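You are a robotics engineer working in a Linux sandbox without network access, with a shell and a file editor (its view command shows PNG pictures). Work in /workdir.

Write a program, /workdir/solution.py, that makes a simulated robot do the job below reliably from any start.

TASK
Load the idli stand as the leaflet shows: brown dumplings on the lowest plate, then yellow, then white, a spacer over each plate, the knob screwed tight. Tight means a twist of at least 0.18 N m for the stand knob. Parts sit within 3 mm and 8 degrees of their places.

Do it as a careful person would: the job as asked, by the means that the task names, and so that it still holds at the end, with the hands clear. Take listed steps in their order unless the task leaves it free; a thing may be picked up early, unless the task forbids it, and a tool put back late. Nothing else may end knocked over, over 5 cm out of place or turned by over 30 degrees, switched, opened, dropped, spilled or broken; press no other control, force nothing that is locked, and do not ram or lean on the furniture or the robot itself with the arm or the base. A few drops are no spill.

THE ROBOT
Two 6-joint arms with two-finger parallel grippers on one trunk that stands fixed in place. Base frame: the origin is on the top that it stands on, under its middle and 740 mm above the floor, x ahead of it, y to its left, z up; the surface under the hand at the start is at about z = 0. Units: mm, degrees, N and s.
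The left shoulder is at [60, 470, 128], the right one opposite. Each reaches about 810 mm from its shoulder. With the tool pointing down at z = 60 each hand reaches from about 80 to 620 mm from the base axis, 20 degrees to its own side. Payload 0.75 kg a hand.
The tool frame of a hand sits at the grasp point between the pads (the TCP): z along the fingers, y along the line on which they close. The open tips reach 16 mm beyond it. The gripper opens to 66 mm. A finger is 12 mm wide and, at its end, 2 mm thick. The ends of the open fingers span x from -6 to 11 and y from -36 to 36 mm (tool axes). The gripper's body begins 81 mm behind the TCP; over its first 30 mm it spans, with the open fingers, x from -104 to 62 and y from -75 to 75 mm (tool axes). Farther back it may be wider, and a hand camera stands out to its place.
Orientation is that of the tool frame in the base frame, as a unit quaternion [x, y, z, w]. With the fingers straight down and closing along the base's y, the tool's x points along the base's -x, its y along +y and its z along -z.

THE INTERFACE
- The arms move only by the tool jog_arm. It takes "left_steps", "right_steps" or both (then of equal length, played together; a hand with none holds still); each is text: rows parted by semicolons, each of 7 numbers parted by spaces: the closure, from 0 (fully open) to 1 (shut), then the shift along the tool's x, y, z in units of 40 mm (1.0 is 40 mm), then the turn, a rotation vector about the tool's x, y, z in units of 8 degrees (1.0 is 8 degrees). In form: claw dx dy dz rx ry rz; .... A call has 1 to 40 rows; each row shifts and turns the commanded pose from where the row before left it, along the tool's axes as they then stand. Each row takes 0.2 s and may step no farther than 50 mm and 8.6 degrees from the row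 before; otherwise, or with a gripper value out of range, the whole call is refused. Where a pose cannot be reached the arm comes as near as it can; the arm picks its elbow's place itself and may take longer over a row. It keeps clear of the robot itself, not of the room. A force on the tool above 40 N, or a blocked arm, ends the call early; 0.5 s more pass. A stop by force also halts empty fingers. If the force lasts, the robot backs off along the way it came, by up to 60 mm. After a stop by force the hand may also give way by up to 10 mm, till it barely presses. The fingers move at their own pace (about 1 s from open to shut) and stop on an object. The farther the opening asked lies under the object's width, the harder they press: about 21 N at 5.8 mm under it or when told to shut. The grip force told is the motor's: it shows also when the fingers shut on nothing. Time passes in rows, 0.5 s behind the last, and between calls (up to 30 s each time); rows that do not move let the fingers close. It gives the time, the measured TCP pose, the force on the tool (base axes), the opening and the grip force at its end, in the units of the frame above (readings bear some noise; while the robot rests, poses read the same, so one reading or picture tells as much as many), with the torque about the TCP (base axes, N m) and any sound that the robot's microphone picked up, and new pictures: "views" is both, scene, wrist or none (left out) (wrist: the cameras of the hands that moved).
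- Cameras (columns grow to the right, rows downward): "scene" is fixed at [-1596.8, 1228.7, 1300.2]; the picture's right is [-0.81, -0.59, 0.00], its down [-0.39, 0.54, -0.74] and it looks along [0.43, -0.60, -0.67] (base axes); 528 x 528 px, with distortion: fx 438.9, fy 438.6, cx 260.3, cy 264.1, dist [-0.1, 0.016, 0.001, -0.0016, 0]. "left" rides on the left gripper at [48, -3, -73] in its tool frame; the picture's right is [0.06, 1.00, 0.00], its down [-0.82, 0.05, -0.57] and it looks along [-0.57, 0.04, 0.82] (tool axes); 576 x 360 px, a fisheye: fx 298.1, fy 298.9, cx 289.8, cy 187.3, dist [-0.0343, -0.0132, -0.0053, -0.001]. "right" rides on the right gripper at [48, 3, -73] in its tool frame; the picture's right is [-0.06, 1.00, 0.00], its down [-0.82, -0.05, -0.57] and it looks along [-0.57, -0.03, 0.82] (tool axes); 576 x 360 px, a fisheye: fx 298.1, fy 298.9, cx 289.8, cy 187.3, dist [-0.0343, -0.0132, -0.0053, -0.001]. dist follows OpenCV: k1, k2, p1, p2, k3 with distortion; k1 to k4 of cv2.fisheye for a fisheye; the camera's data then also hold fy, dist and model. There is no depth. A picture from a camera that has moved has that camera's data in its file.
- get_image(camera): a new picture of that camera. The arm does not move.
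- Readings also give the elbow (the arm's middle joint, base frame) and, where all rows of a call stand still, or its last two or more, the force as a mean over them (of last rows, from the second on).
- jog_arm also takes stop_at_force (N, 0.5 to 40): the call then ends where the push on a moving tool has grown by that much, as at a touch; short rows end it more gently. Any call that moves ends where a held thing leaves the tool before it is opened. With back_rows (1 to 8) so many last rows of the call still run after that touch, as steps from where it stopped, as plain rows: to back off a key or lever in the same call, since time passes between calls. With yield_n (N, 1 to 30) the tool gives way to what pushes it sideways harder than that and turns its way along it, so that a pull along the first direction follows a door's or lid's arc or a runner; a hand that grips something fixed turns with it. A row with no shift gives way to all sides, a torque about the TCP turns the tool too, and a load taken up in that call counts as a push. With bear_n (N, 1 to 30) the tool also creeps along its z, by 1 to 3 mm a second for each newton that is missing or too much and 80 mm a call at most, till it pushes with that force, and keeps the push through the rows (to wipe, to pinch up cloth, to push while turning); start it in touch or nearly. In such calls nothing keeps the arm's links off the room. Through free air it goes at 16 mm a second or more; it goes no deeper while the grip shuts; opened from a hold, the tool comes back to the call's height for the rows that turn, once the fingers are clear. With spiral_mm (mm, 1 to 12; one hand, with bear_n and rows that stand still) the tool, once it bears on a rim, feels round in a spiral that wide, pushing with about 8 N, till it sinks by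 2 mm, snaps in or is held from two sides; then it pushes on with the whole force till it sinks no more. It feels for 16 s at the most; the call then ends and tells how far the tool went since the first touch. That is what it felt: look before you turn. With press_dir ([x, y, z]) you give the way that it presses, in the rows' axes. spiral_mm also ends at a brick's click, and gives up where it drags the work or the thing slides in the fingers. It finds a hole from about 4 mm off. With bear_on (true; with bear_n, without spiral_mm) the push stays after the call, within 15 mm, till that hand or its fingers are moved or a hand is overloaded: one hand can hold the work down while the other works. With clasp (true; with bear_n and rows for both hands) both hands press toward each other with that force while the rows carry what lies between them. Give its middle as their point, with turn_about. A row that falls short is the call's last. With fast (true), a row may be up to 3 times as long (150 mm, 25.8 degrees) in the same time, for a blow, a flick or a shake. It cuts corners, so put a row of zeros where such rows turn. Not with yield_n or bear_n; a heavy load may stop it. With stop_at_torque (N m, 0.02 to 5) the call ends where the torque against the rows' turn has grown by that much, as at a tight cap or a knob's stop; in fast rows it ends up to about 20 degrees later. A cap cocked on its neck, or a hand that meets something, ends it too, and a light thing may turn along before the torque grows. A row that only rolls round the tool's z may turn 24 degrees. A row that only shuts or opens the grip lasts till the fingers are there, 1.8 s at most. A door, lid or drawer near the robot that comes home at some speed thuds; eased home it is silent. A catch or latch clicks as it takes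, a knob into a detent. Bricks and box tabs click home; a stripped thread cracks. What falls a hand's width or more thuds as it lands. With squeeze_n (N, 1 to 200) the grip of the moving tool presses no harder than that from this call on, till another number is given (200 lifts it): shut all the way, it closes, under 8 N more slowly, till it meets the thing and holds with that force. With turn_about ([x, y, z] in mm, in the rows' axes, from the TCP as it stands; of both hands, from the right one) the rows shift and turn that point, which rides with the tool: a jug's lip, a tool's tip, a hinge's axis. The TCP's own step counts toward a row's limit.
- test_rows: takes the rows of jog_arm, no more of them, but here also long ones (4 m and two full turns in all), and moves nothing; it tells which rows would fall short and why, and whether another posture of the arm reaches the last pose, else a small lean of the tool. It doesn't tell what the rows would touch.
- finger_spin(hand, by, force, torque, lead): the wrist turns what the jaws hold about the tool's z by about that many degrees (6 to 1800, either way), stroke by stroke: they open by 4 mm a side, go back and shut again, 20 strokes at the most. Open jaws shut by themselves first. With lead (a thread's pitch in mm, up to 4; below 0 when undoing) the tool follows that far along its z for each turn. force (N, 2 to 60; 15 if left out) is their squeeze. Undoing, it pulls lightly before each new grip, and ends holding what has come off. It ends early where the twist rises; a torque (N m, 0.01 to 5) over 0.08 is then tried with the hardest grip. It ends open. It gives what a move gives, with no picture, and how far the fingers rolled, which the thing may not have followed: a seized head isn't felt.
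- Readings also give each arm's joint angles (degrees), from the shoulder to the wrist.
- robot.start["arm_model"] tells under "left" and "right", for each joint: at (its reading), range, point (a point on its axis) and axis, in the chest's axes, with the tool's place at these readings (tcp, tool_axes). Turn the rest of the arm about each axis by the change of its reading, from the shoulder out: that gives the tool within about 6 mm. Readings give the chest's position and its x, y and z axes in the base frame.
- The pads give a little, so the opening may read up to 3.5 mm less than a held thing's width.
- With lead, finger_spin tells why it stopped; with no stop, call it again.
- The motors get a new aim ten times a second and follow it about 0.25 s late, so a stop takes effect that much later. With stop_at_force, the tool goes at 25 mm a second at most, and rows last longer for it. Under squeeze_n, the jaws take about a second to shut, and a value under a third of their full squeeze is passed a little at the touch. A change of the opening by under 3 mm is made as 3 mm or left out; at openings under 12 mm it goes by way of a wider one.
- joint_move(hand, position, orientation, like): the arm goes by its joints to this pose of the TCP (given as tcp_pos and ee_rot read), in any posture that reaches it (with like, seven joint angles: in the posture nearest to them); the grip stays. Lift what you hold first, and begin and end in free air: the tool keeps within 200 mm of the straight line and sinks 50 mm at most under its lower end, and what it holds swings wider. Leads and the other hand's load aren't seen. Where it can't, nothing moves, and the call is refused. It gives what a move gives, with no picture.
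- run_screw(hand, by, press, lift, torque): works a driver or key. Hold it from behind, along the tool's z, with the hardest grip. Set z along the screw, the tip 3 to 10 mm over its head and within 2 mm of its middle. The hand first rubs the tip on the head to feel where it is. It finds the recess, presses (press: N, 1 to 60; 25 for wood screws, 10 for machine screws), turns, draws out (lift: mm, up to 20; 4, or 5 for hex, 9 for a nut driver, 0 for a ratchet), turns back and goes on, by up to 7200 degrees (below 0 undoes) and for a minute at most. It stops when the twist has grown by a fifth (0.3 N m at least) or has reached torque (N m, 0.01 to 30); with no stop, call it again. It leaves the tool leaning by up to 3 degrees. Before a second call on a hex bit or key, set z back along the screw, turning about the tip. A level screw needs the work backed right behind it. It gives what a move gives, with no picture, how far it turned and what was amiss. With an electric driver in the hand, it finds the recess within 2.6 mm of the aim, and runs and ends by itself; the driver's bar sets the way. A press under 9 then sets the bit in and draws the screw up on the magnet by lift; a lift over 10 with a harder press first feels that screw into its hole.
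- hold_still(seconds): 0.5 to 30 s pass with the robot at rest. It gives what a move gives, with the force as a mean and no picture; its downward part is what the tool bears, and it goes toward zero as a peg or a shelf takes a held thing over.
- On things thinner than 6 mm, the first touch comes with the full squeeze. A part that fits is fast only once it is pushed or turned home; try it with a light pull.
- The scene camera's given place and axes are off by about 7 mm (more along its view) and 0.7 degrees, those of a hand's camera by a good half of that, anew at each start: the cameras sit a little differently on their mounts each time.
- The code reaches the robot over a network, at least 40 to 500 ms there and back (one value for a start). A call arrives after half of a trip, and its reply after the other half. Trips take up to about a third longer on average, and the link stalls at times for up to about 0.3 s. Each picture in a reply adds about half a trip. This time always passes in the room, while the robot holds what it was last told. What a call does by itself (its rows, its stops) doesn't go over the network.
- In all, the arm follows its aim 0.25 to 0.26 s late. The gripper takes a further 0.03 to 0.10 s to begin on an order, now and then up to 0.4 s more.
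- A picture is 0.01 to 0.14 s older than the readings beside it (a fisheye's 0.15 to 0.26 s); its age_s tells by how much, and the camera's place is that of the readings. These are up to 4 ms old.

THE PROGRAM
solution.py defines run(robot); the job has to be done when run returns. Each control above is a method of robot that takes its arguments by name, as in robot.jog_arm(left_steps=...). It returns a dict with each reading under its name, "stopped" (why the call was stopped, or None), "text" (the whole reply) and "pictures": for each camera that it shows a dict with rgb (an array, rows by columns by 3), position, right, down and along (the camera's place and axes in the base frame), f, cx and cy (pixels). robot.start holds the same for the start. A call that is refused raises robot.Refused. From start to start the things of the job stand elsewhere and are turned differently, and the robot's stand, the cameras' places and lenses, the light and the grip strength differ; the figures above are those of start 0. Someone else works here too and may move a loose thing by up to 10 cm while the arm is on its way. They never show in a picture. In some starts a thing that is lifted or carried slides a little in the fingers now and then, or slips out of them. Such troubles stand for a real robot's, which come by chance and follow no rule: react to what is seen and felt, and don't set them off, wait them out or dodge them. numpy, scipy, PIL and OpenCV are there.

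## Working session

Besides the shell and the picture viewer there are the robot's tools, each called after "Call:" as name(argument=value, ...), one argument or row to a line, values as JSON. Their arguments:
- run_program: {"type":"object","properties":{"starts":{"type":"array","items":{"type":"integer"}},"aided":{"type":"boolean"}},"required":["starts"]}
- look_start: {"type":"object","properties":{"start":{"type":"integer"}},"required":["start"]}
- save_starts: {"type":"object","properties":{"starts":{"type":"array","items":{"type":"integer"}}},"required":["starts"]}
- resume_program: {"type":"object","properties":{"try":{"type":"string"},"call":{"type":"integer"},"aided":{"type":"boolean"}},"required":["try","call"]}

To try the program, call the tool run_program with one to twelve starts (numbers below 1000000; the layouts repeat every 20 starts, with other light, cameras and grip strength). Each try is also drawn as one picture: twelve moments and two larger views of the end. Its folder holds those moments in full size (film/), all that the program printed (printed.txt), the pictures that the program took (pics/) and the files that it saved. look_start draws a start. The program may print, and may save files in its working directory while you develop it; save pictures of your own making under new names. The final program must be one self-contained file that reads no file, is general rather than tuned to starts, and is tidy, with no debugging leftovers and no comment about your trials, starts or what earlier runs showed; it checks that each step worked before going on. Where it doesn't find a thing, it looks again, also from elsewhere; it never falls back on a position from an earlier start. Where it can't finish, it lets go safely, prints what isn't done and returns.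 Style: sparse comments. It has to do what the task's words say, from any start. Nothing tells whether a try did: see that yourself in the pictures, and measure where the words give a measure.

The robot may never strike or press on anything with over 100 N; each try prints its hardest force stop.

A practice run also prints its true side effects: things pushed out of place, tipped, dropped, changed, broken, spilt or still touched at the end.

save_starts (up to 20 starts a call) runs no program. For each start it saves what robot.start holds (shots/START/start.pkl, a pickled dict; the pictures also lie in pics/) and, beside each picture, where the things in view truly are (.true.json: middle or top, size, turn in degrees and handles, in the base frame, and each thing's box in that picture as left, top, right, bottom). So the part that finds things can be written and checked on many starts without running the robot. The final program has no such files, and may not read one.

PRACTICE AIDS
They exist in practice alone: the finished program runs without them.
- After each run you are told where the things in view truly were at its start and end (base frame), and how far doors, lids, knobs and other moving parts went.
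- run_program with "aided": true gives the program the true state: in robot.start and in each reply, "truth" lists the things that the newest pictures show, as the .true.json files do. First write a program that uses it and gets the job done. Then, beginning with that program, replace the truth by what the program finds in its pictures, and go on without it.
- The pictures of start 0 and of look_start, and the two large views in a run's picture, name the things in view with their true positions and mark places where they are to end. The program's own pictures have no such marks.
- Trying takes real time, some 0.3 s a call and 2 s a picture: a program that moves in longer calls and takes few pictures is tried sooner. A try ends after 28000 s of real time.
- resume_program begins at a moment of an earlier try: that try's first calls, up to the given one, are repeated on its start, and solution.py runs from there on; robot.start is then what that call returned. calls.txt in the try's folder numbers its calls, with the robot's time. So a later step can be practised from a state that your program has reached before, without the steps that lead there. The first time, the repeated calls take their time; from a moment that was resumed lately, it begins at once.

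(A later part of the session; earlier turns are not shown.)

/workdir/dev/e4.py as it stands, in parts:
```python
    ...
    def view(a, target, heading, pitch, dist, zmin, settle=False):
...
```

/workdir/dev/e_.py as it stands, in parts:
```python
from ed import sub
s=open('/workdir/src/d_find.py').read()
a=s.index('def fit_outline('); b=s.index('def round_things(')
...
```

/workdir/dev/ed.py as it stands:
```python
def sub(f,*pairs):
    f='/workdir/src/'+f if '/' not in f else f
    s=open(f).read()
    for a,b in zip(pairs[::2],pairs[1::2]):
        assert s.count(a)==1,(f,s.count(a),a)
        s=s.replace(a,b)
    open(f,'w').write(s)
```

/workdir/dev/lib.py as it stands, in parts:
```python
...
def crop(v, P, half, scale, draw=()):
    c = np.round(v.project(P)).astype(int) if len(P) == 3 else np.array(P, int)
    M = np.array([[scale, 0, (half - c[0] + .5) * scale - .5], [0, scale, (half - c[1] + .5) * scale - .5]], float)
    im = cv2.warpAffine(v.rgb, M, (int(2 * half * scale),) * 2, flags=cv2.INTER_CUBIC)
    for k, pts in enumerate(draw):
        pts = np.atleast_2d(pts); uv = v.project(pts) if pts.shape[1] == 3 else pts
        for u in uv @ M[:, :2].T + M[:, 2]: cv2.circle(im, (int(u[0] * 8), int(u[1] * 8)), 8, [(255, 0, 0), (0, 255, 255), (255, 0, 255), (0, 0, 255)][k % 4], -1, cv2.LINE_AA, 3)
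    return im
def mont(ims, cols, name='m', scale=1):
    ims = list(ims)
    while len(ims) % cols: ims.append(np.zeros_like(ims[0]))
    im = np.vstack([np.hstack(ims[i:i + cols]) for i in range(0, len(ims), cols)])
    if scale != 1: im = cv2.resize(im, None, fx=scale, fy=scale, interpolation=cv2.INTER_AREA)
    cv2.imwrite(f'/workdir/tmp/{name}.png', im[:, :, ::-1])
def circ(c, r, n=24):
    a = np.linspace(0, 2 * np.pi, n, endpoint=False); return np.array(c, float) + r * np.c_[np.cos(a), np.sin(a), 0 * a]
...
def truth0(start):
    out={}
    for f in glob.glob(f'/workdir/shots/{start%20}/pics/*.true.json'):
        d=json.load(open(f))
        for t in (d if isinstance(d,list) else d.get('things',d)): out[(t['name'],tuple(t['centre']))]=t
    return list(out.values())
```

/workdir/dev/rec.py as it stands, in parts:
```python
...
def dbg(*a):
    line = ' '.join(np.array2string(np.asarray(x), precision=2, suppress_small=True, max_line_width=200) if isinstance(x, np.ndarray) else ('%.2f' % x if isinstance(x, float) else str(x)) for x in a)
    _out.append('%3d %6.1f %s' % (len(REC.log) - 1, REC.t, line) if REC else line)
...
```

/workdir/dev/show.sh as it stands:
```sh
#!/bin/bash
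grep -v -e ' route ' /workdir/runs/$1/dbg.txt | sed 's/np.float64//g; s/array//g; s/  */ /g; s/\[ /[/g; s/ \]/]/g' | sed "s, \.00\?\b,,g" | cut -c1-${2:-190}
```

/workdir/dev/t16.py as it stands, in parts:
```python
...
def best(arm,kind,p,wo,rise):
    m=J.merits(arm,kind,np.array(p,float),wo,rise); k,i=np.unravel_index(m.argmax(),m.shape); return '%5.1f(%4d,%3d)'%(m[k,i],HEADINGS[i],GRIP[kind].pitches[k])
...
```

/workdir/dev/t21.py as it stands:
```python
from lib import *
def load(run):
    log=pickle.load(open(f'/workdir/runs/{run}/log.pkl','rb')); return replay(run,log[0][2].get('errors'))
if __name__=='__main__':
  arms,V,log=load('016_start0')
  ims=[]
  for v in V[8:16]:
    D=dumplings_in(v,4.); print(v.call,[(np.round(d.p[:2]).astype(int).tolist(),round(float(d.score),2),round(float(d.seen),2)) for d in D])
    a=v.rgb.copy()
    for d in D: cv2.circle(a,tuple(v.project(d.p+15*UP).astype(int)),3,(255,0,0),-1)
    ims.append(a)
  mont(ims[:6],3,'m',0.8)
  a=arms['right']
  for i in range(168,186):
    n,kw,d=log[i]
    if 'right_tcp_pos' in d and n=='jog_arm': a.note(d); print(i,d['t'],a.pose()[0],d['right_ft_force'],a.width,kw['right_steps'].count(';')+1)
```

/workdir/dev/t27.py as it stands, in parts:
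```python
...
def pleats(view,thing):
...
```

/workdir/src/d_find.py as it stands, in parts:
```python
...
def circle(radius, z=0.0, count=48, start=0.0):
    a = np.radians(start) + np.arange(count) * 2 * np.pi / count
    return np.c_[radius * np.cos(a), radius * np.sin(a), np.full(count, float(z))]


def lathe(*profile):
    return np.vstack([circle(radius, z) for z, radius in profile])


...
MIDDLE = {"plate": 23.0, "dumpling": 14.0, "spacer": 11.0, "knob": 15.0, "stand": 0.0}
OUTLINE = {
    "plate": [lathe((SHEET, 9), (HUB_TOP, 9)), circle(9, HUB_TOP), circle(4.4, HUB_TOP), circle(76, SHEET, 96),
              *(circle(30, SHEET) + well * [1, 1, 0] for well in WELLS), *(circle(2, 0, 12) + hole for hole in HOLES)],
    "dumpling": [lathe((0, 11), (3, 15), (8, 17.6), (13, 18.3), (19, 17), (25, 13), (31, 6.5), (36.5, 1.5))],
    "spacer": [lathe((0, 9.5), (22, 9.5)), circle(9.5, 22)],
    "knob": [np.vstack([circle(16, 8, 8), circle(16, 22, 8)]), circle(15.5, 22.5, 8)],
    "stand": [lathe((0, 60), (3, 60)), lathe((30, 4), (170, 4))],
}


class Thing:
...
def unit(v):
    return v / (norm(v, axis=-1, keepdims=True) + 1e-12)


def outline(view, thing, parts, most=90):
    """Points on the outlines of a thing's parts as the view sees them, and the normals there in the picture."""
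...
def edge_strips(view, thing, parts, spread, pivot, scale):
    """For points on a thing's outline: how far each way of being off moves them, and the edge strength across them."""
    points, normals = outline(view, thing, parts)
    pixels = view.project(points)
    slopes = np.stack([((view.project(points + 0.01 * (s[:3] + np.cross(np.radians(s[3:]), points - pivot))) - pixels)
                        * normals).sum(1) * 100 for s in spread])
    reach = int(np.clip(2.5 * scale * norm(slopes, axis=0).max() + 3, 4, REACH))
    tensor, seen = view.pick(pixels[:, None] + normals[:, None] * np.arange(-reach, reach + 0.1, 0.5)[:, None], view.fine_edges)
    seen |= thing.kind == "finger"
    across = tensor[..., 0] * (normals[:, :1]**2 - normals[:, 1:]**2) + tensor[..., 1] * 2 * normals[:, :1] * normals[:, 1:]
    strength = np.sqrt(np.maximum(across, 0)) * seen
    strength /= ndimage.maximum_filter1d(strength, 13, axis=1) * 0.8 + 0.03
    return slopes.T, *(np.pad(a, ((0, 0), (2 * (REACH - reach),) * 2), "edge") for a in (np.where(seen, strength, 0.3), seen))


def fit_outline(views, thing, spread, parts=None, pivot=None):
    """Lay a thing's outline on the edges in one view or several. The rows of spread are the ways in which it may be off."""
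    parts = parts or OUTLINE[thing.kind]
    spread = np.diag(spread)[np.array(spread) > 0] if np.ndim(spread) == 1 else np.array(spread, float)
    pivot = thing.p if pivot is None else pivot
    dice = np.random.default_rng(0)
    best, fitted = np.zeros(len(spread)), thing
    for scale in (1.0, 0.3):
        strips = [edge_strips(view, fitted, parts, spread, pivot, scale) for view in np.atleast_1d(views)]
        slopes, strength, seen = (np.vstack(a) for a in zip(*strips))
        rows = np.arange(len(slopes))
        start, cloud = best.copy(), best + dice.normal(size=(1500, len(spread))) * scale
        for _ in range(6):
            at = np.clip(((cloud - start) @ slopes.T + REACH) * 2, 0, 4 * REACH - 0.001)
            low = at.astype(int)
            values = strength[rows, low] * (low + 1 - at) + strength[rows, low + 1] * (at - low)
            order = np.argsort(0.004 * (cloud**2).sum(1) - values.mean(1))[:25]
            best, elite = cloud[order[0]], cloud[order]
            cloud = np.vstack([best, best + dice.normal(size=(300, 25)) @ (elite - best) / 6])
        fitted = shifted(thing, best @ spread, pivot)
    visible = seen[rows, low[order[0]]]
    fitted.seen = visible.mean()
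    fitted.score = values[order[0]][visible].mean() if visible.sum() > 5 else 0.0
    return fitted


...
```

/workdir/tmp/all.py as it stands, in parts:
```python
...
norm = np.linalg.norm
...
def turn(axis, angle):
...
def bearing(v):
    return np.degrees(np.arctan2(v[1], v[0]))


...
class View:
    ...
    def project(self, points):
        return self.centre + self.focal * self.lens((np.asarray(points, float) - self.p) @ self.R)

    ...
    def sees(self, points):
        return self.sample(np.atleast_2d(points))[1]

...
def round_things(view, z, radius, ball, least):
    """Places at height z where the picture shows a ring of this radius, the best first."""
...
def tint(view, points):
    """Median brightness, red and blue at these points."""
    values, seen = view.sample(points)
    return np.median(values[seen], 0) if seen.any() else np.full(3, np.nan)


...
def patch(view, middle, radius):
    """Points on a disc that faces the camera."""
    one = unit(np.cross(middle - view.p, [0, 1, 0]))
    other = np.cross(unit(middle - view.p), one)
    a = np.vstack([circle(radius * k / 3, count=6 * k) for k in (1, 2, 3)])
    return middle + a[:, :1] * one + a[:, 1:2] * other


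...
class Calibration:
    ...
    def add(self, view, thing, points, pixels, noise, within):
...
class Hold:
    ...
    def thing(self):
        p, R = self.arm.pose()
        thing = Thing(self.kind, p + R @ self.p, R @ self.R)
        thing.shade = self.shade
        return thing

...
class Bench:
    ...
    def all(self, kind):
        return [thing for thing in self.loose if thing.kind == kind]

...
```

```bash
cd /workdir
grep -h RESULT runs/028*/dbg.txt | sed 's/  */ /g; s/\[ /[/g; s/ \]/]/g' | cut -d' ' -f2- | awk '{$1="";$2="";print}' | tr -s ' ' | column -c 200 | head -40; grep -h -e probe runs/028*/dbg.txt | sed 's/  */ /g; s/\[ /[/g; s/ \]/]/g' | cut -c1-150 | head -40
```

```text
 96 142.3 probe 14 [-0.18 -0.27 -0.] [-0.03 -0.9 -4.42] 169.49 T(-0.2 0.9 0.5 y0 t0) T(-0.3 0.0 0.0 t0)
101 153.9 probe 14 [-0.23 -0.21 -0.63] [-0.77 0.76 8.21] 181.72 T(0.3 0.2 0.3 y-0 t1) T(-0.3 0.7 0.0 t0)
102 155.2 probe 19 [-0.23 -0.21 -0.63] [-0.74 0.6 13.13] 181.66 T(0.2 -0.5 0.3 y-0 t1) T(-0.3 0.7 0.0 t0)
113 167.1 probe 14 [-0.77 -0.24 -0.22] [0.17 0.11 8.41] 181.92 T(-0.5 -0.2 0.1 y0 t1) T(-0.3 0.7 0.0 t0)
114 168.4 probe 19 [-0.77 -0.24 -0.22] [0.01 0.47 13.22] 181.75 T(-0.4 -0.4 0.3 y0 t1) T(-0.3 0.7 0.0 t0)
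122 177.7 probe 14 [0.41 -0.1 0.] [-0.31 0.09 6.42] 182.75 T(-0.3 -0.1 0.3 y0 t0) T(-0.3 0.7 0.0 t0)
123 179.0 probe 19 [0.41 -0.1 0.] [-0.57 -0.27 10.84] 182.18 T(-0.1 0.4 -0.2 y-1 t1) T(-0.3 0.7 0.0 t0)
136 193.0 probe 14 [0.39 -0.36 -0.39] [-0.94 -0.22 7.75] 181.28 T(-0.3 -0.0 -0.3 y-1 t1) T(-0.3 0.7 0.0 t0)
137 194.3 probe 19 [0.39 -0.36 -0.39] [-1.09 -0.07 7.84] 176.35 T(-0.2 -0.2 -0.4 y-1 t1) T(-0.3 0.7 0.0 t0)
102 164.8 probe 14 [-0.41 -0.22 -0.49] [0.13 -0.14 4.02] 177.53 T(-0.2 0.4 0.5 y-0 t0) T(-1.0 0.2 0.0 t0)
221 368.8 probe 14 [-0.86 0.51 -0.] [-0.01 -0.59 1.35] 175.84 T(0.1 0.7 -0.8 t2) T(0.1 1.1 0.0 t0)
259 431.8 probe 14 [-0.55 0.29 -0.] [0.07 -0.72 0.08] 176.18 T(-0.9 -0.1 -0.2 y0 t0) T(-0.9 0.2 0.0 t0)
374 617.8 probe 14 [-0.16 0.23 -0.19] [0.51 0.67 10.83] 184.34 T(-0.1 2.1 -1.3 t3) T(0.6 1.0 1.0 t1)
382 627.6 probe 14 [-0.37 0.16 -0.] [0.52 0.66 7.87] 184.35 T(-0.0 2.2 -1.4 t3) T(0.6 1.0 0.0 t0)
383 629.0 probe 19 [-0.37 0.16 -0.] [0.57 0.6 12.65] 184.14 T(-0.1 2.2 -1.1 t3) T(0.6 1.0 0.0 t0)
391 639.2 probe 14 [-0.33 0.68 -0.] [-0.49 0.8 10.26] 184.92 T(0.8 1.9 -1.9 t3) T(0.6 1.0 0.0 t0)
398 648.0 probe 14 [0.33 -0.22 -0.] [2.06 1.46 10.64] 185.35 T(0.3 2.1 -1.3 t4) T(0.6 1.0 0.0 t0)
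408 660.0 probe 14 [-0.35 0.03 -0.77] [1.82 -0.34 3.38] 176.88 T(0.8 1.3 -0.9 t3) T(0.6 1.0 0.0 t0)
450 719.5 probe 14 [0.1 0.16 -0.49] [-0.68 0.46 2.9] 176.41 T(0.1 -0.2 0.6 y-0 t1) T(-0.6 0.2 0.0 t0)
583 923.8 probe 14 [0.28 -0.04 -0.74] [0.53 -0.56 5.08] 178.61 T(0.6 0.9 -0.6 t4) T(0.2 0.5 0.0 t0)
 99 135.3 probe 14 [-0.11 -0.53 -0.45] [0.33 -0.21 2.54] 176.05 T(-1.5 -0.5 -0.1 y3 t5) T(-1.1 0.3 0.0 t0)
232 315.2 probe 14 [-0.78 0.26 0.] [-0.39 1.01 1.58] 176.87 T(-0.3 0.4 -1.9 t2) T(0.3 1.4 0.0 t0)
270 368.4 probe 14 [0.37 -0.69 -0.] [0.82 -0.04 0.72] 176.51 T(-1.1 -0.6 -0.5 y2 t4) T(-0.2 0.4 0.0 t0)
386 517.0 probe 14 [-0.33 0.38 0.] [-0.13 0.63 1.89] 178.16 T(-0.4 0.5 -1.2 t1) T(0.5 0.1 0.0 t0)
422 560.1 probe 14 [-0.32 -0.51 0.] [-0.09 0.43 -0.8] 172.81 T(-1.3 -0.9 0.2 y-0 t0) T(-0.4 -0.3 0.0 t0)
540 706.7 probe 14 [-0.48 -0.32 0.] [0.91 1.71 7.9] 182.91 T(-1.1 -0.4 -0.9 t1) T(-0.1 0.4 0.0 t0)
541 707.8 probe 19 [-0.48 -0.32 0.] [0.51 0.41 9.59] 179.61 T(-0.7 -0.2 -0.6 t2) T(-0.1 -0.6 0.0 t0)
542 709.0 probe 24 [-0.48 -0.32 0.] [0.6 0.93 4.22] 169.22 T(-0.7 -0.6 -0.2 t1) T(-0.1 -0.6 0.0 t0)
577 749.9 probe 14 [0.26 0.29 0.09] [-0.15 -0.95 7.07] 183.57 T(-0.3 1.1 -1.1 t5) T(-0.4 -0.7 0.0 t0)
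578 751.0 probe 19 [0.26 0.29 0.09] [-0.14 -0.68 7.07] 178.56 T(-0.3 0.8 -1.1 t0) T(-0.4 0.3 0.0 t0)
102 166.9 probe 14 [0.13 -0.14 -0.6] [0. 0.18 2.68] 176.19 T(-1.1 -0.6 -0.2 y-0 t0) T(-1.0 0.6 0.0 t0)
222 368.1 probe 14 [-0. -0.59 0.09] [0.22 0.2 0.4] 176.91 T(-0.1 -0.2 -0.9 t1) T(-0.8 1.1 0.0 t0)
266 429.9 probe 14 [0.53 -0.44 -0.31] [0.44 -2.26 7.62] 181.16 T(-0.4 0.4 0.8 y7 t3) T(-0.8 -0.1 0.0 t0)
267 431.3 probe 19 [0.53 -0.44 -0.31] [0.21 -2.94 12.05] 180.61 T(-0.2 1.2 0.4 y8 t5) T(-0.8 -0.1 0.0 t0)
276 443.4 probe 14 [0.23 0.61 -0.14] [0.39 -0.14 6.3] 179.83 T(-0.3 0.3 0.2 y-0 t1) T(-0.8 -0.1 0.0 t0)
277 444.9 probe 19 [0.23 0.61 -0.14] [0.68 0.26 6.18] 174.71 T(-0.7 -0.2 0.3 y-0 t0) T(-0.8 -0.1 0.0 t0)
 80 125.3 probe 14 [-0.1 0.08 -0.] [-0.06 0.15 4.47] 178.87 T(-0.0 -0.7 0.1 y-0 t1) T(-0.1 0.4 0.0 t0)
 85 139.8 probe 14 [0.43 -0.51 -0.34] [-0.46 0.14 -0.14] 173.36 T(-0.8 -0.2 0.6 y-0 t0) T(-0.3 0.8 0.0 t0)
214 353.3 probe 14 [-0.57 0.1 -0.47] [0.05 0.63 1.27] 174.78 T(0.5 -0.1 -0.8 t2) T(0.7 0.5 0.0 t0)
252 406.4 probe 14 [0.73 -0.28 -0.18] [0.31 0.55 -0.3] 173.21 T(-0.2 0.3 -0.2 y0 t1) T(0.3 -0.1 0.0 t0)bash: column: command not found
```

```bash
cd /workdir; grep -h RESULT runs/028*/dbg.txt | sed 's/  */ /g; s/\[ /[/g; s/ \]/]/g; s/.*RESULT //; s/ 0.\] [a-z]* off/]/' | paste - - - | head -40; dev/show.sh 028_start101 200 | sed -n '/^ *9[0-9] /,/^ *13[0-9] .*probe 19/p' | head -40
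```

```text
brown [0. 0.] -0.5 0.5 z 41 tilt 1	brown [1.57 0.12] 1.8 0.1 z 42 tilt 0	brown [0.36 -0.13] 1.7 0.0 z 40 tilt 2
brown [-0.28 -0.1] 0.5 0.5 z 42 tilt 0	brown [0.71 -1.24] 1.5 -0.5 z 42 tilt 0	yellow [-0.71 -0.1] -0.9 0.1 z 91 tilt 1
yellow [1.81 2.19] 2.1 2.9 z 91 tilt 0	yellow [1.49 -0.98] 1.8 -0.7 z 91 tilt 0	yellow [1.38 0.02] 1.1 -0.1 z 92 tilt 0
white [0.94 0.02] 1.6 0.0 z 140 tilt 2	white [1.05 1.87] 1.6 2.3 z 141 tilt 0	white [0.68 2.1] 0.8 2.1 z 141 tilt 0
white [0.1 -1.68] 1.0 -1.1 z 141 tilt 0	white [-1.01 0.7] -1.1 1.0 z 142 tilt 0	brown [0.06 -0.47 1.85] brown off 1.0 -1.0 z 40 tilt 3
brown [0.25 -0.05 -0.18] brown off 1.0 1.0 z 40 tilt 3	brown [-0.08 1.07] -0.1 1.1 z 42 tilt 0	brown [0.23 1.64] -0.1 1.9 z 42 tilt 0
yellow [-0.87 -0.19] 0.1 0.1 z 91 tilt 0	yellow [0.12 1.42] 0.1 0.9 z 91 tilt 0	yellow [-0.04 1.2] 0.1 0.9 z 92 tilt 0
white [-0.22 0.17] -0.1 0.1 z 140 tilt 2	white [1.01 0.98] 1.6 1.3 z 141 tilt 0	white [0.19 1.28] -0.1 2.0 z 142 tilt 0
brown [0.48 -0.5] 1.0 -1.0 z 40 tilt 2	brown [-1.66 -0.16] -0.5 -0.5 z 42 tilt 0	brown [0.56 -0.15] 1.5 -0.5 z 42 tilt 0
yellow [0.91 0.34] 0.5 0.5 z 90 tilt 2	brown [-0.32 -1.47] 0.0 -2.0 z 41 tilt 0	brown [0.47 -0.94] 0.6 -0.6 z 42 tilt 0
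brown [2.83 1.07] 2.4 0.4 z 41 tilt 1	brown [0.72 0.5] 1.0 -0.2 z 40 tilt 3	brown [0.18 1.3] 0.0 2.0 z 42 tilt 0
brown [0.32 -1.33] -0.1 -0.8 z 42 tilt 0	yellow [-0.33 -0.02] 0.1 -0.2 z 91 tilt 1	yellow [0.88 -1.71] 1.0 -2.0 z 91 tilt 0
yellow [-0.05 1.38] -0.0 1.0 z 91 tilt 0	brown [-0.88 -1.36] -0.5 -1.5 z 41 tilt 0	
 93 144.5 inhand plate [0.27 -0.02 -0.12] [-0.01 -0.2 -0.01] 0.63 0.63 T(-0.6 0.2 -0.1 y0 t0)
 95 146.7 sight right stand [1.99 3.67 0.] 0.90 1.00 0.08 False T(-2.2 -2.9 0.0 t0)
100 152.2 settled 4
101 153.9 probe 14 [-0.23 -0.21 -0.63] [-0.77 0.76 8.21] 181.72 T(0.3 0.2 0.3 y-0 t1) T(-0.3 0.7 0.0 t0)
102 155.2 probe 19 [-0.23 -0.21 -0.63] [-0.74 0.6 13.13] 181.66 T(0.2 -0.5 0.3 y-0 t1) T(-0.3 0.7 0.0 t0)
105 158.1 inhand plate [0.17 0.27 -0.25] [0.16 0.89 0.24] 0.61 0.61 T(0.1 0.1 -0.7 y-0 t1)
107 160.2 sight right stand [2.09 3.64 0.] 0.90 1.00 0.08 False T(-2.3 -2.9 0.0 t0)
112 165.4 settled 4
113 167.1 probe 14 [-0.77 -0.24 -0.22] [0.17 0.11 8.41] 181.92 T(-0.5 -0.2 0.1 y0 t1) T(-0.3 0.7 0.0 t0)
114 168.4 probe 19 [-0.77 -0.24 -0.22] [0.01 0.47 13.22] 181.75 T(-0.4 -0.4 0.3 y0 t1) T(-0.3 0.7 0.0 t0)
117 171.3 inhand plate [0.13 -0.14 0.11] [-0.02 0.08 -0.03] 0.62 0.62 T(-0.6 0.1 -0.4 y-1 t1)
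119 173.5 sight right stand [2.11 3.63 0.] 0.91 1.00 0.08 False T(-2.4 -2.9 0.0 t0)
121 176.0 settled 1
122 177.7 probe 14 [0.41 -0.1 0.] [-0.31 0.09 6.42] 182.75 T(-0.3 -0.1 0.3 y0 t0) T(-0.3 0.7 0.0 t0)
123 179.0 probe 19 [0.41 -0.1 0.] [-0.57 -0.27 10.84] 182.18 T(-0.1 0.4 -0.2 y-1 t1) T(-0.3 0.7 0.0 t0)
126 181.9 inhand plate [0.76 -0.07 -0.72] [0.47 2.59 0.7] 0.61 0.61 T(-1.0 -0.1 0.3 y-1 t3)
128 184.0 sight right stand [1.96 3.22 0.] 0.90 1.00 0.08 False T(-2.2 -2.5 0.0 t0)
135 191.3 settled 6
136 193.0 probe 14 [0.39 -0.36 -0.39] [-0.94 -0.22 7.75] 181.28 T(-0.3 -0.0 -0.3 y-1 t1) T(-0.3 0.7 0.0 t0)
137 194.3 probe 19 [0.39 -0.36 -0.39] [-1.09 -0.07 7.84] 176.35 T(-0.2 -0.2 -0.4 y-1 t1) T(-0.3 0.7 0.0 t0)
```

```bash
cd /workdir/dev; cat > t29.py <<'P'
import re,glob,sys,numpy as np
np.set_printoptions(precision=1,suppress=True,linewidth=200)
num=lambda s:[float(x) for x in re.findall(r'-?\d+\.?\d*',s)]
A=[]
for f in sorted(sum((glob.glob('/workdir/runs/%s*/dbg.txt'%r) for r in sys.argv[1:]),[])):
    for l in open(f):
        if 'choose right dumpling' in l: v=num(l); h,p=v[-2],v[-1]; first=True
        if 'leave dumpling' in l: lv=num(l)
        if 'RESULT' in l:
            v=num(l); c,s=np.cos(np.radians(h)),np.sin(np.radians(h)); M=np.array([[c,s],[-s,c]])
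            if len(v)<9: continue
            A.append([h,p,first,*M@lv[2:4],lv[4],*M@v[2:4],*M@v[5:7],v[7]%50]); first=False
A=np.array(A); print('heading pitch first | before(2) z | est(2) | true(2) z'); print(A[np.argsort(A[:,1])])
print(A.mean(0),A.std(0))
P
python3 t29.py 028
```

```text
heading pitch first | before(2) z | est(2) | true(2) z
[[ -20.   -27.     1.    -0.5   -0.3    2.9   -0.2   -0.2    0.3    0.6   42. ]
 [ -20.   -27.     1.    -0.2    0.5    2.1   -0.4    1.    -0.5    1.    42. ]
 [ -20.   -27.     1.    -0.4    0.5    1.5   -1.5   -0.7   -0.3   -0.6   42. ]
 [ -40.   -27.     1.     0.1    0.4    3.7   -0.7    1.1   -1.3    1.5   42. ]
 [ 165.   -15.     1.    -0.5    0.4    0.1   -1.     1.    -1.6    0.1   42. ]
 [ 120.   -15.     1.    -0.5   -0.3    1.5   -1.     0.1   -0.8   -0.2   42. ]
 [ 120.   -15.     1.    -0.    -0.6   -0.4   -0.7   -1.4   -0.8   -1.6   42. ]
 [   0.   -15.     1.    -0.2   -0.2    4.     0.     0.    -0.5    0.5   41. ]
 [   0.   -15.     1.     0.1   -0.5    4.    -0.3   -1.5    0.    -2.    41. ]
 [ 135.   -15.     1.    -0.2   -0.     2.2   -0.7    0.    -1.4   -0.    40. ]
 [ 165.   -15.     1.    -0.2   -0.4    3.6   -0.6   -0.    -1.6    0.1   42. ]
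 [ -15.   -15.     1.     0.8    0.4    0.9    0.8    0.6    0.4    0.6   40. ]
 [-105.   -15.     1.     0.    -0.6    1.1   -1.6   -0.2   -1.8   -0.6   42. ]
 [ 120.   -15.     1.    -0.4   -0.5    3.5   -0.5   -3.    -0.9   -2.3   41. ]
 [ 120.   -15.     0.    -0.3   -0.6    2.4    0.1   -0.9   -0.7   -0.8   40. ]
 [ 135.   -15.     1.    -0.5   -0.1    1.6   -0.3   -0.2   -1.2   -1.2   40. ]
 [ -15.   -15.     1.    -0.2   -0.5    3.8   -0.5   -1.5   -0.1   -1.6   41. ]
 [ 150.   -10.     1.    -0.6   -0.4    0.9   -0.9    1.    -0.3    0.7   42. ]
 [ -15.     0.     0.    -0.6   -0.2    1.4    0.1    2.2    0.2    2.2   41. ]
 [ -15.     0.     1.    -0.3   -0.1   -0.9    0.7    1.2    1.2    1.7   41. ]
 [  55.     0.     0.    -0.3   -0.2    4.5    0.1   -0.2    1.4   -0.2   40. ]
 [ -15.     0.     1.     0.7    0.1   -0.5    0.5    2.1    1.     2.6   41. ]
 [  45.     0.     1.     0.3   -0.1    0.6    1.     0.8    1.3    1.5   42. ]
 [  45.     0.     1.    -0.5    0.5    1.1   -0.2    1.2   -0.1    1.5   42. ]
 [  55.     0.     1.    -0.3    0.2    4.5   -0.4   -0.3   -0.2   -1.4   40. ]
 [ -15.     0.     0.     0.6   -0.5    1.5    0.5   -1.6    1.3   -0.8   41. ]
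 [ 180.     5.     1.     0.7   -0.2   -0.6    0.9    0.2   -0.1   -0.1   41. ]
 [ 210.     5.     1.     0.2   -0.8    0.3    0.7   -0.3    0.7   -0.5   41. ]
 [  70.     5.     1.    -0.6   -0.5    1.8    0.3   -0.9    0.5   -1.5   40. ]
 [  70.     5.     1.     0.1    0.6    1.9    0.1    0.3    0.1    0.1   40. ]
 [  70.    10.     1.    -0.3   -0.3    2.3    0.5   -1.3    0.3   -1.1   42. ]
 [ -15.    10.     1.     0.4    0.6    3.7    1.2    2.6    1.3    3.3   41. ]
 [ -15.    10.     1.    -0.3   -0.2    2.5   -0.3    1.4   -0.1    0.9   41. ]
 [  75.    10.     1.     0.4   -0.5    1.1    1.1    0.3    0.9    0.1   42. ]
 [ -15.    10.     0.     0.2    0.3    1.4    1.7   -0.6    1.9   -0.2   41. ]
 [ 180.    10.     1.     1.     0.3    0.     0.3    0.    -0.1    0.2   41. ]
 [ -30.    10.     1.     0.4    0.3    3.1    1.6   -1.     1.9   -1.2   41. ]
 [ -30.    10.     0.    -0.5    0.3    4.2   -0.7    1.2   -0.5    0.9   41. ]]
[49.6 -5.6  0.8 -0.1 -0.1  1.9 -0.   0.1 -0.   0.1 41.2] [78.6 12.2  0.4  0.4  0.4  1.5  0.8  1.2  1.   1.3  0.7]
```

```bash
cd /workdir/dev; python3 - <<'P'
from lib import *
for s in range(20):
    T=truth0(s); L=[t for t in T if 'leaflet' in t['name']]; S=[t for t in T if 'spacer' in t['name'] or 'knob' in t['name']]
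    print(s,[(t['centre'],t.get('size'),t['yaw']) for t in L][:1], max([t['centre'][0] for t in S] or [0]), sorted({t['name'] for t in T}-{'idli stand','idli plate','brass spacer','brown dumpling','white dumpling','yellow dumpling','stand knob','leaflet','blue tray','green tray'}))
P
cat > t30.py <<'P'
from t21 import *
ims=[]
for s in (10,11,12):
    arms,V,log=load('024_start%d'%s)
    R=[v for v in V if v.arm.side=='right'][-9:]
    ims+= [R[0].rgb,R[1].rgb]
mont(ims,2,'m',1)
P
python3 t30.py
```

```text
0 [] 418.0 []
1 [] 475.0 []
2 [] 475.0 []
3 [] 475.0 []
4 [] 422.0 []
5 [] 470.0 []
6 [] 425.0 []
7 [] 424.0 []
8 [] 425.0 []
9 [] 425.0 []
10 [] 424.0 []
11 [] 425.0 []
12 [] 475.0 []
13 [] 420.0 []
14 [] 475.0 []
15 [] 475.0 []
16 [] 425.0 []
17 [] 425.0 []
18 [] 419.0 []
19 [] 423.0 []
```

View /workdir/tmp/m.png

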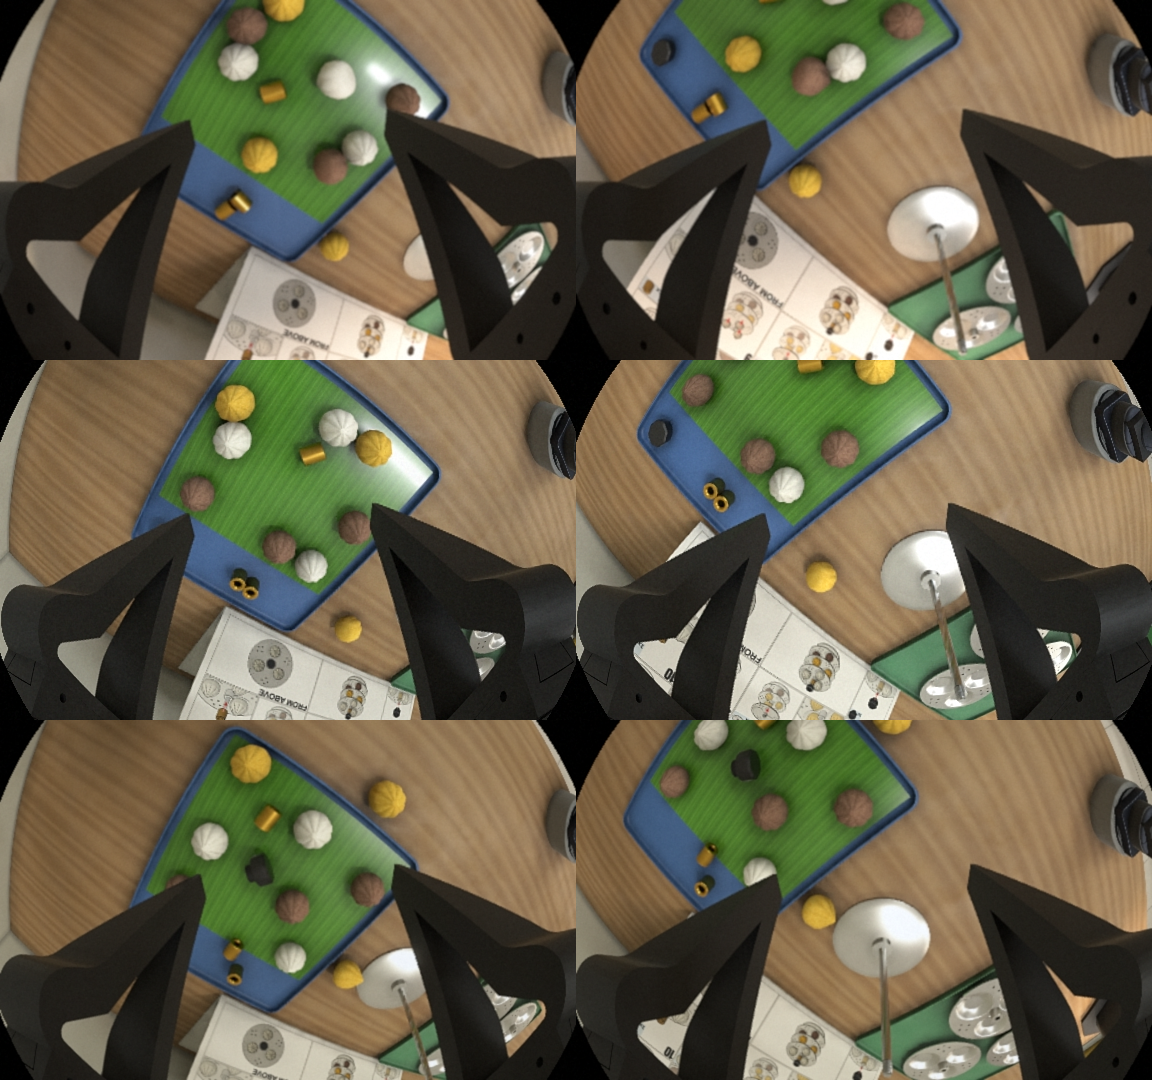

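```bash
cd /workdir/dev; python3 - <<'P'
import pickle,glob
seen=set()
for f in sorted(glob.glob('/workdir/runs/0[0-2]*/log.pkl')):
    s=int(f.split('start')[1].split('/')[0])%20
    if s in seen: continue
    try: log=pickle.load(open(f,'rb'))
    except Exception: continue
    T={t['name']:t for n,k,d in log for t in d.get('truth') or []}
    if 'leaflet' in T: seen.add(s); print(s,T['leaflet']['centre'],T['leaflet']['size'],T['leaflet']['yaw'],T.get('stand knob',{}).get('size'), [n for n in T if not any(w in n for w in('dumpl','idli','spacer','knob','tray','leaflet'))])
P
cat > t31.py <<'P'
from t21 import *
RAD={'dumpling':17.8,'spacer':11.5,'knob':14.5}; H={'dumpling':20,'spacer':14,'knob':17}
for s in (10,11,12):
    arms,V,log=load('024_start%d'%s)
    R=[v for v in V if v.arm.side=='right'][-9:]
    T={}
    for v in R:
        for t in v.truth: T[(t['name'],tuple(t['centre']))]=t
    for kind in ('spacer','knob','dumpling'):
        P=np.array([t['centre'] for t in T.values() if kind in t['name']],float)
        A=np.array([t['centre'] for t in T.values() if any(k in t['name'] for k in ('dumpl','spacer','knob'))],float)
        for v in R[:3]:
            C=round_things(v,H[kind],RAD[kind],True,0.12)
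            vis=[p for p in P if v.sees(circ(p,12)).all()]
            hit=[(p,max([sc for m,sc in C if norm(m[:2]-p[:2])<10] or [0])) for p in vis]
            false=[(round(sc,2),*tint(v,patch(v,m,RAD[kind]*0.7)).round(1).tolist()) for m,sc in C if norm(A[:,:2]-m[:2],axis=1).min()>22]
            if kind=='dumpling': print(s,kind,[round(sc,2) for p,sc in hit],'false',[f[0] for f in false[:4]])
            else: print(s,kind,[(round(sc,2),*tint(v,patch(v,p,RAD[kind]*0.7)).round(2).astype(float).round(2).tolist()) for p,sc in hit],'false',[tuple(round(float(x),2) for x in f) for f in false[:3]])
P
python3 t31.py | sed 's/np.float64//g'
```

```text
1 [621.0, -85.0, 133.0] [420.0, 193.0, 265.0] -90.0 [32.0, 32.0, 23.0] []
0 [571.0, -35.0, 133.0] [420.0, 193.0, 265.0] -90.0 [32.0, 32.0, 23.0] []
7 [571.0, -85.0, 133.0] [420.0, 193.0, 265.0] -90.0 [32.0, 32.0, 23.0] []
13 [577.0, 37.0, 133.0] [420.0, 193.0, 265.0] -89.0 [32.0, 32.0, 23.0] []
19 [577.0, -83.0, 133.0] [420.0, 193.0, 265.0] -89.0 [32.0, 32.0, 23.0] []
4 [571.0, 15.0, 133.0] [420.0, 193.0, 265.0] -90.0 [32.0, 32.0, 23.0] []
6 [577.0, 9.0, 133.0] [420.0, 193.0, 265.0] -89.0 [32.0, 32.0, 23.0] []
10 [571.0, 15.0, 133.0] [420.0, 193.0, 265.0] -90.0 [32.0, 32.0, 23.0] []
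11 [573.0, 16.0, 133.0] [420.0, 193.0, 265.0] -89.0 [32.0, 32.0, 23.0] []
12 [626.0, -20.0, 133.0] [420.0, 193.0, 265.0] -90.0 [32.0, 32.0, 23.0] ['noodle bowl', 'press barrel']
2 [621.0, 15.0, 133.0] [420.0, 193.0, 265.0] -90.0 [32.0, 32.0, 23.0] []
3 [627.0, -9.0, 133.0] [420.0, 193.0, 265.0] -89.0 [32.0, 32.0, 23.0] ['barrel cradle']
8 [571.0, -85.0, 133.0] [420.0, 193.0, 265.0] -90.0 [32.0, 32.0, 23.0] []
10 spacer [((0.74), 4.63, 0.25, -0.88), ((0.6), 4.69, 0.17, -0.65), ((0.63), 4.52, 0.28, -0.78)] false [(0.55, 5.6, -0.0, -0.0), (0.54, 4.6, 0.1, -0.1), (0.46, 4.9, 0.1, -0.1)]
10 spacer [((0.68), 4.62, 0.22, -0.79), ((0.65), 4.53, 0.29, -0.79)] false [(0.67, 4.4, 0.1, -0.1), (0.59, 5.0, 0.1, -0.1), (0.51, 5.3, 0.1, -0.2)]
10 spacer [] false [(0.52, 5.2, -0.1, -0.1), (0.31, 5.3, 0.0, -0.0), (0.31, 4.5, -0.3, -0.7)]
10 knob [] false [(0.52, 5.5, -0.0, -0.0), (0.47, 5.3, -0.1, -0.1), (0.39, 5.3, 0.1, -0.1)]
10 knob [((0.84), 4.1, 0.03, -0.06)] false [(0.5, 5.3, 0.0, -0.1), (0.46, 4.9, 0.1, -0.1), (0.43, 5.1, 0.1, -0.2)]
10 knob [] false [(0.62, 5.1, -0.1, -0.1), (0.37, 5.5, 0.0, 0.0), (0.33, 4.5, -0.3, -0.7)]
10 dumpling [(0.85), (0.84), (0.73), (0.93), (0.85), (0.9), (0.91)] false [(0.5), (0.49), (0.43), (0.41)]
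10 dumpling [(0.92), (0.87), (0.82), (0.93), (0.9)] false [(0.55), (0.53), (0.44), (0.38)]
10 dumpling [(0.91), (0.81), (0.9)] false [(0.57), (0.38), (0.38), (0.36)]
11 spacer [((0.64), 4.63, 0.2, -0.84), ((0.54), 4.05, 0.18, -0.61), ((0.52), 4.06, 0.14, -0.55)] false [(0.63, 4.4, 0.0, -0.1), (0.53, 4.9, 0.0, -0.1), (0.51, 4.9, 0.0, -0.1)]
11 spacer [((0.56), 4.13, 0.11, -0.57), ((0.55), 4.04, 0.17, -0.61)] false [(0.61, 5.1, 0.0, -0.1), (0.58, 4.9, 0.1, -0.1), (0.46, 4.9, 0.1, -0.2)]
11 spacer [((0.56), 4.11, -0.06, -0.45), ((0.54), 4.1, 0.03, -0.5)] false [(0.5, 5.6, -0.0, -0.0), (0.36, 5.4, 0.0, -0.0), (0.34, 5.1, 0.0, -0.1)]
11 knob [] false [(0.43, 5.0, 0.0, -0.1), (0.42, 5.6, -0.0, -0.0), (0.39, 5.0, 0.0, -0.1)]
11 knob [((0.82), 4.18, -0.0, -0.04)] false [(0.49, 5.0, 0.1, -0.1), (0.48, 5.1, 0.0, -0.1), (0.47, 5.2, 0.0, -0.1)]
11 knob [] false [(0.65, 5.5, -0.1, -0.1), (0.41, 4.8, 0.2, -0.3), (0.38, 5.6, 0.0, -0.0)]
11 dumpling [(0.93), (0.95), (0.75), (0.85), (0.86), (0.93), (0.84), (0.91)] false [(0.4), (0.39), (0.33), (0.31)]
11 dumpling [(0.94), (0.94), (0.95), (0.84), (0.95)] false [(0.5), (0.46), (0.4), (0.4)]
11 dumpling [(0.92), (0.93), (0.91), (0.93)] false [(0.63), (0.46), (0.43), (0.41)]
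12 spacer [((0.73), 4.5, 0.23, -0.92), (0, 3.94, 0.03, -0.49), ((0.62), 4.36, 0.21, -0.84)] false [(0.47, 4.9, 0.0, -0.2), (0.38, 4.8, 0.2, -0.3), (0.36, 5.0, 0.0, -0.1)]
12 spacer [(0, 4.1, 0.03, -0.46), ((0.69), 4.46, 0.2, -0.84)] false [(0.59, 4.8, 0.1, -0.1), (0.48, 4.8, 0.1, -0.2), (0.41, 5.1, 0.0, -0.1)]
12 spacer [] false [(0.47, 4.2, -0.4, -1.0), (0.42, 5.6, -0.0, 0.0), (0.32, 4.5, -0.3, -0.6)]
12 knob [((0.67), 3.95, 0.01, -0.13)] false [(0.49, 4.8, 0.2, -0.3), (0.45, 5.1, 0.0, -0.1), (0.44, 5.6, -0.0, 0.0)]
12 knob [((0.75), 3.93, 0.01, -0.13)] false [(0.51, 5.0, 0.0, -0.1), (0.48, 4.9, 0.1, -0.2), (0.46, 4.7, -0.3, -0.3)]
12 knob [] false [(0.41, 4.5, -0.3, -0.6), (0.41, 5.6, -0.0, 0.0), (0.37, 5.2, 0.0, -0.1)]
12 dumpling [(0.88), (0.93), (0.72), (0.81), (0.92), (0.91), (0.92), (0.95)] false [(0.54), (0.51), (0.42), (0.42)]
12 dumpling [(0.93), (0.94), (0.94), (0.85)] false [(0.54), (0.51), (0.47), (0.46)]
12 dumpling [(0.93), (0.94), (0.9)] false [(0.44), (0.44), (0.39), (0.38)]
```

```bash
cd /workdir/dev; python3 - <<'P'
from ed import sub
sub('d_find.py','''    "stand": [lathe((0, 60), (3, 60)), lathe((30, 4), (170, 4))],
}
''','''    "stand": [lathe((0, 60), (3, 60)), lathe((30, 4), (170, 4))],
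}
UNDERSIDE = {"dumpling": [circle(11)], "spacer": [circle(9.5), circle(5.5)], "knob": [lathe((0, 9), (8, 9)), circle(4.5)]}
''','''"spacer": [lathe((0, 9.5), (22, 9.5)), circle(9.5, 22)],''','''"spacer": [lathe((0, 9.5), (22, 9.5)), circle(9.5, 22), circle(5.5, 22)],''',
'''    points, normals = outline(view, thing, parts)
    pixels = view.project(points)
''','''    if parts is None:
        parts, faces = OUTLINE[thing.kind], unit(view.p - thing.middle) @ thing.R[:, 2]
        if faces < 0.2 and thing.kind in UNDERSIDE:
            parts = parts[:1] + UNDERSIDE[thing.kind] * bool(faces < -0.2)
    points, normals = outline(view, thing, parts)
    pixels = view.project(points)
''','''    parts = parts or OUTLINE[thing.kind]
''','')
P
cat > t32.py <<'P'
from t21 import *
from t27 import pleats
import time
BALL={'dumpling':17.8,'spacer':11.5,'knob':14.5}
RESTS={'dumpling':(128,),'spacer':(90,),'knob':(90,180)}
def posed(kind,middle,tilt,lean):
    R=turn(2,np.radians(lean))@turn(1,np.radians(tilt)); return Thing(kind,middle-MIDDLE[kind]*R[:,2],R)
def pose_of(views,kind,middle):
    ball=lathe(*[(MIDDLE[kind]+BALL[kind]*np.sin(a),BALL[kind]*np.cos(a)) for a in np.linspace(-1.5,1.5,13)])
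    middle=fit_outline(views,posed(kind,middle,0,0),[3,3,4,0,0,0],[ball]).middle
    up=[fit_outline(views,posed(kind,middle,0,a),[1.5,1.5,1.5,2,2,7],pivot=middle) for a in (0,22)]
    F=[fit_outline(views,posed(kind,middle,t,a),[1.5,1.5,1.5,5,5,8],pivot=middle) for t in RESTS[kind] for a in range(0,360,30)]
    return max(up,key=lambda f:f.score),max(F,key=lambda f:f.score)
if __name__=='__main__':
  ims=[]
  for s in (10,11,12):
    arms,V,log=load('024_start%d'%s)
    R=[v for v in V if v.arm.side=='right'][-9:]
    T={}
    for v in R:
        for t in v.truth: T[(t['name'],tuple(t['centre']))]=t
    for k,t in enumerate(T.values()):
        kind=next((k for k in ('knob','spacer','dumpling') if k in t['name']),None)
        if not kind or (t['tilt']<2 and kind=='dumpling' and k%3): continue
        c=np.array(t['centre'],float)
        vs=sorted([v for v in R if v.sees(circ(c,22)).all()],key=lambda v:norm(v.p-c))[:3]
        if len(vs)<2: continue
        t0=time.time()
        up,ly=pose_of(vs,kind,c+[2,-2,-3]); best=max(up,ly,key=lambda f:f.score)
        print(s,t['name'][:6],'true',t['tilt'],int(t['yaw']),len(vs),'lying %d %d %.2f up %.2f'%(ly.tilt,bearing(ly.R[:,2]),ly.score,up.score),best.middle.round(),c,'pl %.2f'%np.mean([pleats(v,up) for v in vs]) if kind=='dumpling' else '','%.1fs'%(time.time()-t0))
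        if t['tilt']>2:
            for v in vs[:2]:
                f=unit(v.p-best.middle)@best.R[:,2]; parts=OUTLINE[kind] if f>0.2 else OUTLINE[kind][:1]+UNDERSIDE[kind]*bool(f<-0.2)
                ims.append(crop(v,best.middle,34,2.2,[outline(v,best,parts,24)[0]]))
  mont(ims,8)
P
python3 t32.py
```

```text
10 brass  true 90 -126 2 lying 83 -36 0.89 up 0.58 [ 291. -287.   13.] [ 292. -287.   13.]  0.2s
10 brown  true 128 137 3 lying 131 114 0.75 up 0.84 [ 317. -194.   22.] [ 316. -191.   18.] pl -0.01 0.5s
10 brass  true 90 -16 3 lying 87 74 0.92 up 0.55 [ 416. -245.   13.] [ 416. -245.   13.]  0.3s
10 yellow true 0 -91 3 lying 138 114 0.70 up 0.90 [ 352. -259.   19.] [ 354. -260.   23.] pl 0.33 0.5s
10 brass  true 90 -105 3 lying 87 -16 0.68 up 0.66 [ 442. -254.    7.] [ 437. -253.   13.]  0.3s
10 white  true 128 -151 3 lying 126 -28 0.67 up 0.81 [ 242. -247.   23.] [ 247. -250.   18.] pl 0.04 0.5s
10 stand  true 0 -91 3 lying 86 149 0.72 up 0.87 [ 420. -343.   18.] [ 421. -344.   16.]  0.8s
11 brass  true 90 -123 3 lying 91 148 0.89 up 0.55 [ 254. -230.   14.] [ 254. -227.   13.]  0.4s
11 brown  true 0 -94 3 lying 132 136 0.81 up 1.00 [ 288. -145.   20.] [ 289. -142.   23.] pl 0.36 0.4s
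11 brass  true 0 -83 3 lying 97 92 0.67 up 0.87 [ 425. -190.   14.] [ 424. -188.   15.]  0.3s
11 yellow true 128 82 3 lying 126 122 0.70 up 0.81 [404. -46.  17.] [404. -41.  14.] pl -0.03 0.3s
11 yellow true 0 -73 3 lying 133 154 0.74 up 0.91 [ 211. -188.   19.] [ 211. -185.   23.] pl 0.38 0.4s
11 brass  true 0 -91 3 lying 93 -101 0.64 up 0.81 [ 423. -208.   15.] [ 423. -207.   15.]  0.3s
11 white  true 0 -91 2 lying 133 -143 0.82 up 1.02 [ 288. -302.   19.] [ 288. -299.   23.] pl 0.42 0.2s
11 stand  true 0 -90 3 lying 84 152 0.71 up 0.90 [ 425. -309.   19.] [ 425. -308.   16.]  0.6s
12 brass  true 90 88 2 lying 87 0 0.85 up 0.58 [ 286. -313.   13.] [ 285. -315.   13.]  0.2s
12 brown  true 0 -70 3 lying 133 123 0.80 up 0.98 [ 283. -186.   20.] [ 284. -187.   23.] pl 0.39 0.5s
12 brass  true 0 -82 3 lying 88 -179 0.67 up 0.90 [ 474. -234.   15.] [ 473. -238.   15.]  0.3s
12 yellow true 53 -108 3 lying 135 -124 0.69 up 0.74 [ 385. -121.   20.] [ 384. -121.   20.] pl -0.20 0.4s
12 yellow true 0 -50 3 lying 135 -61 0.71 up 0.88 [ 199. -234.   15.] [ 198. -235.   19.] pl 0.42 0.4s
12 brass  true 90 -88 3 lying 93 -176 0.86 up 0.68 [ 445. -257.    9.] [ 441. -260.   13.]  0.3s
12 white  true 0 -90 2 lying 133 -138 0.83 up 1.02 [ 338. -347.   20.] [ 337. -350.   23.] pl 0.36 0.2s
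12 stand  true 90 -125 3 lying 92 145 0.83 up 0.68 [ 332. -287.   20.] [ 334. -292.   19.]  0.7s
```

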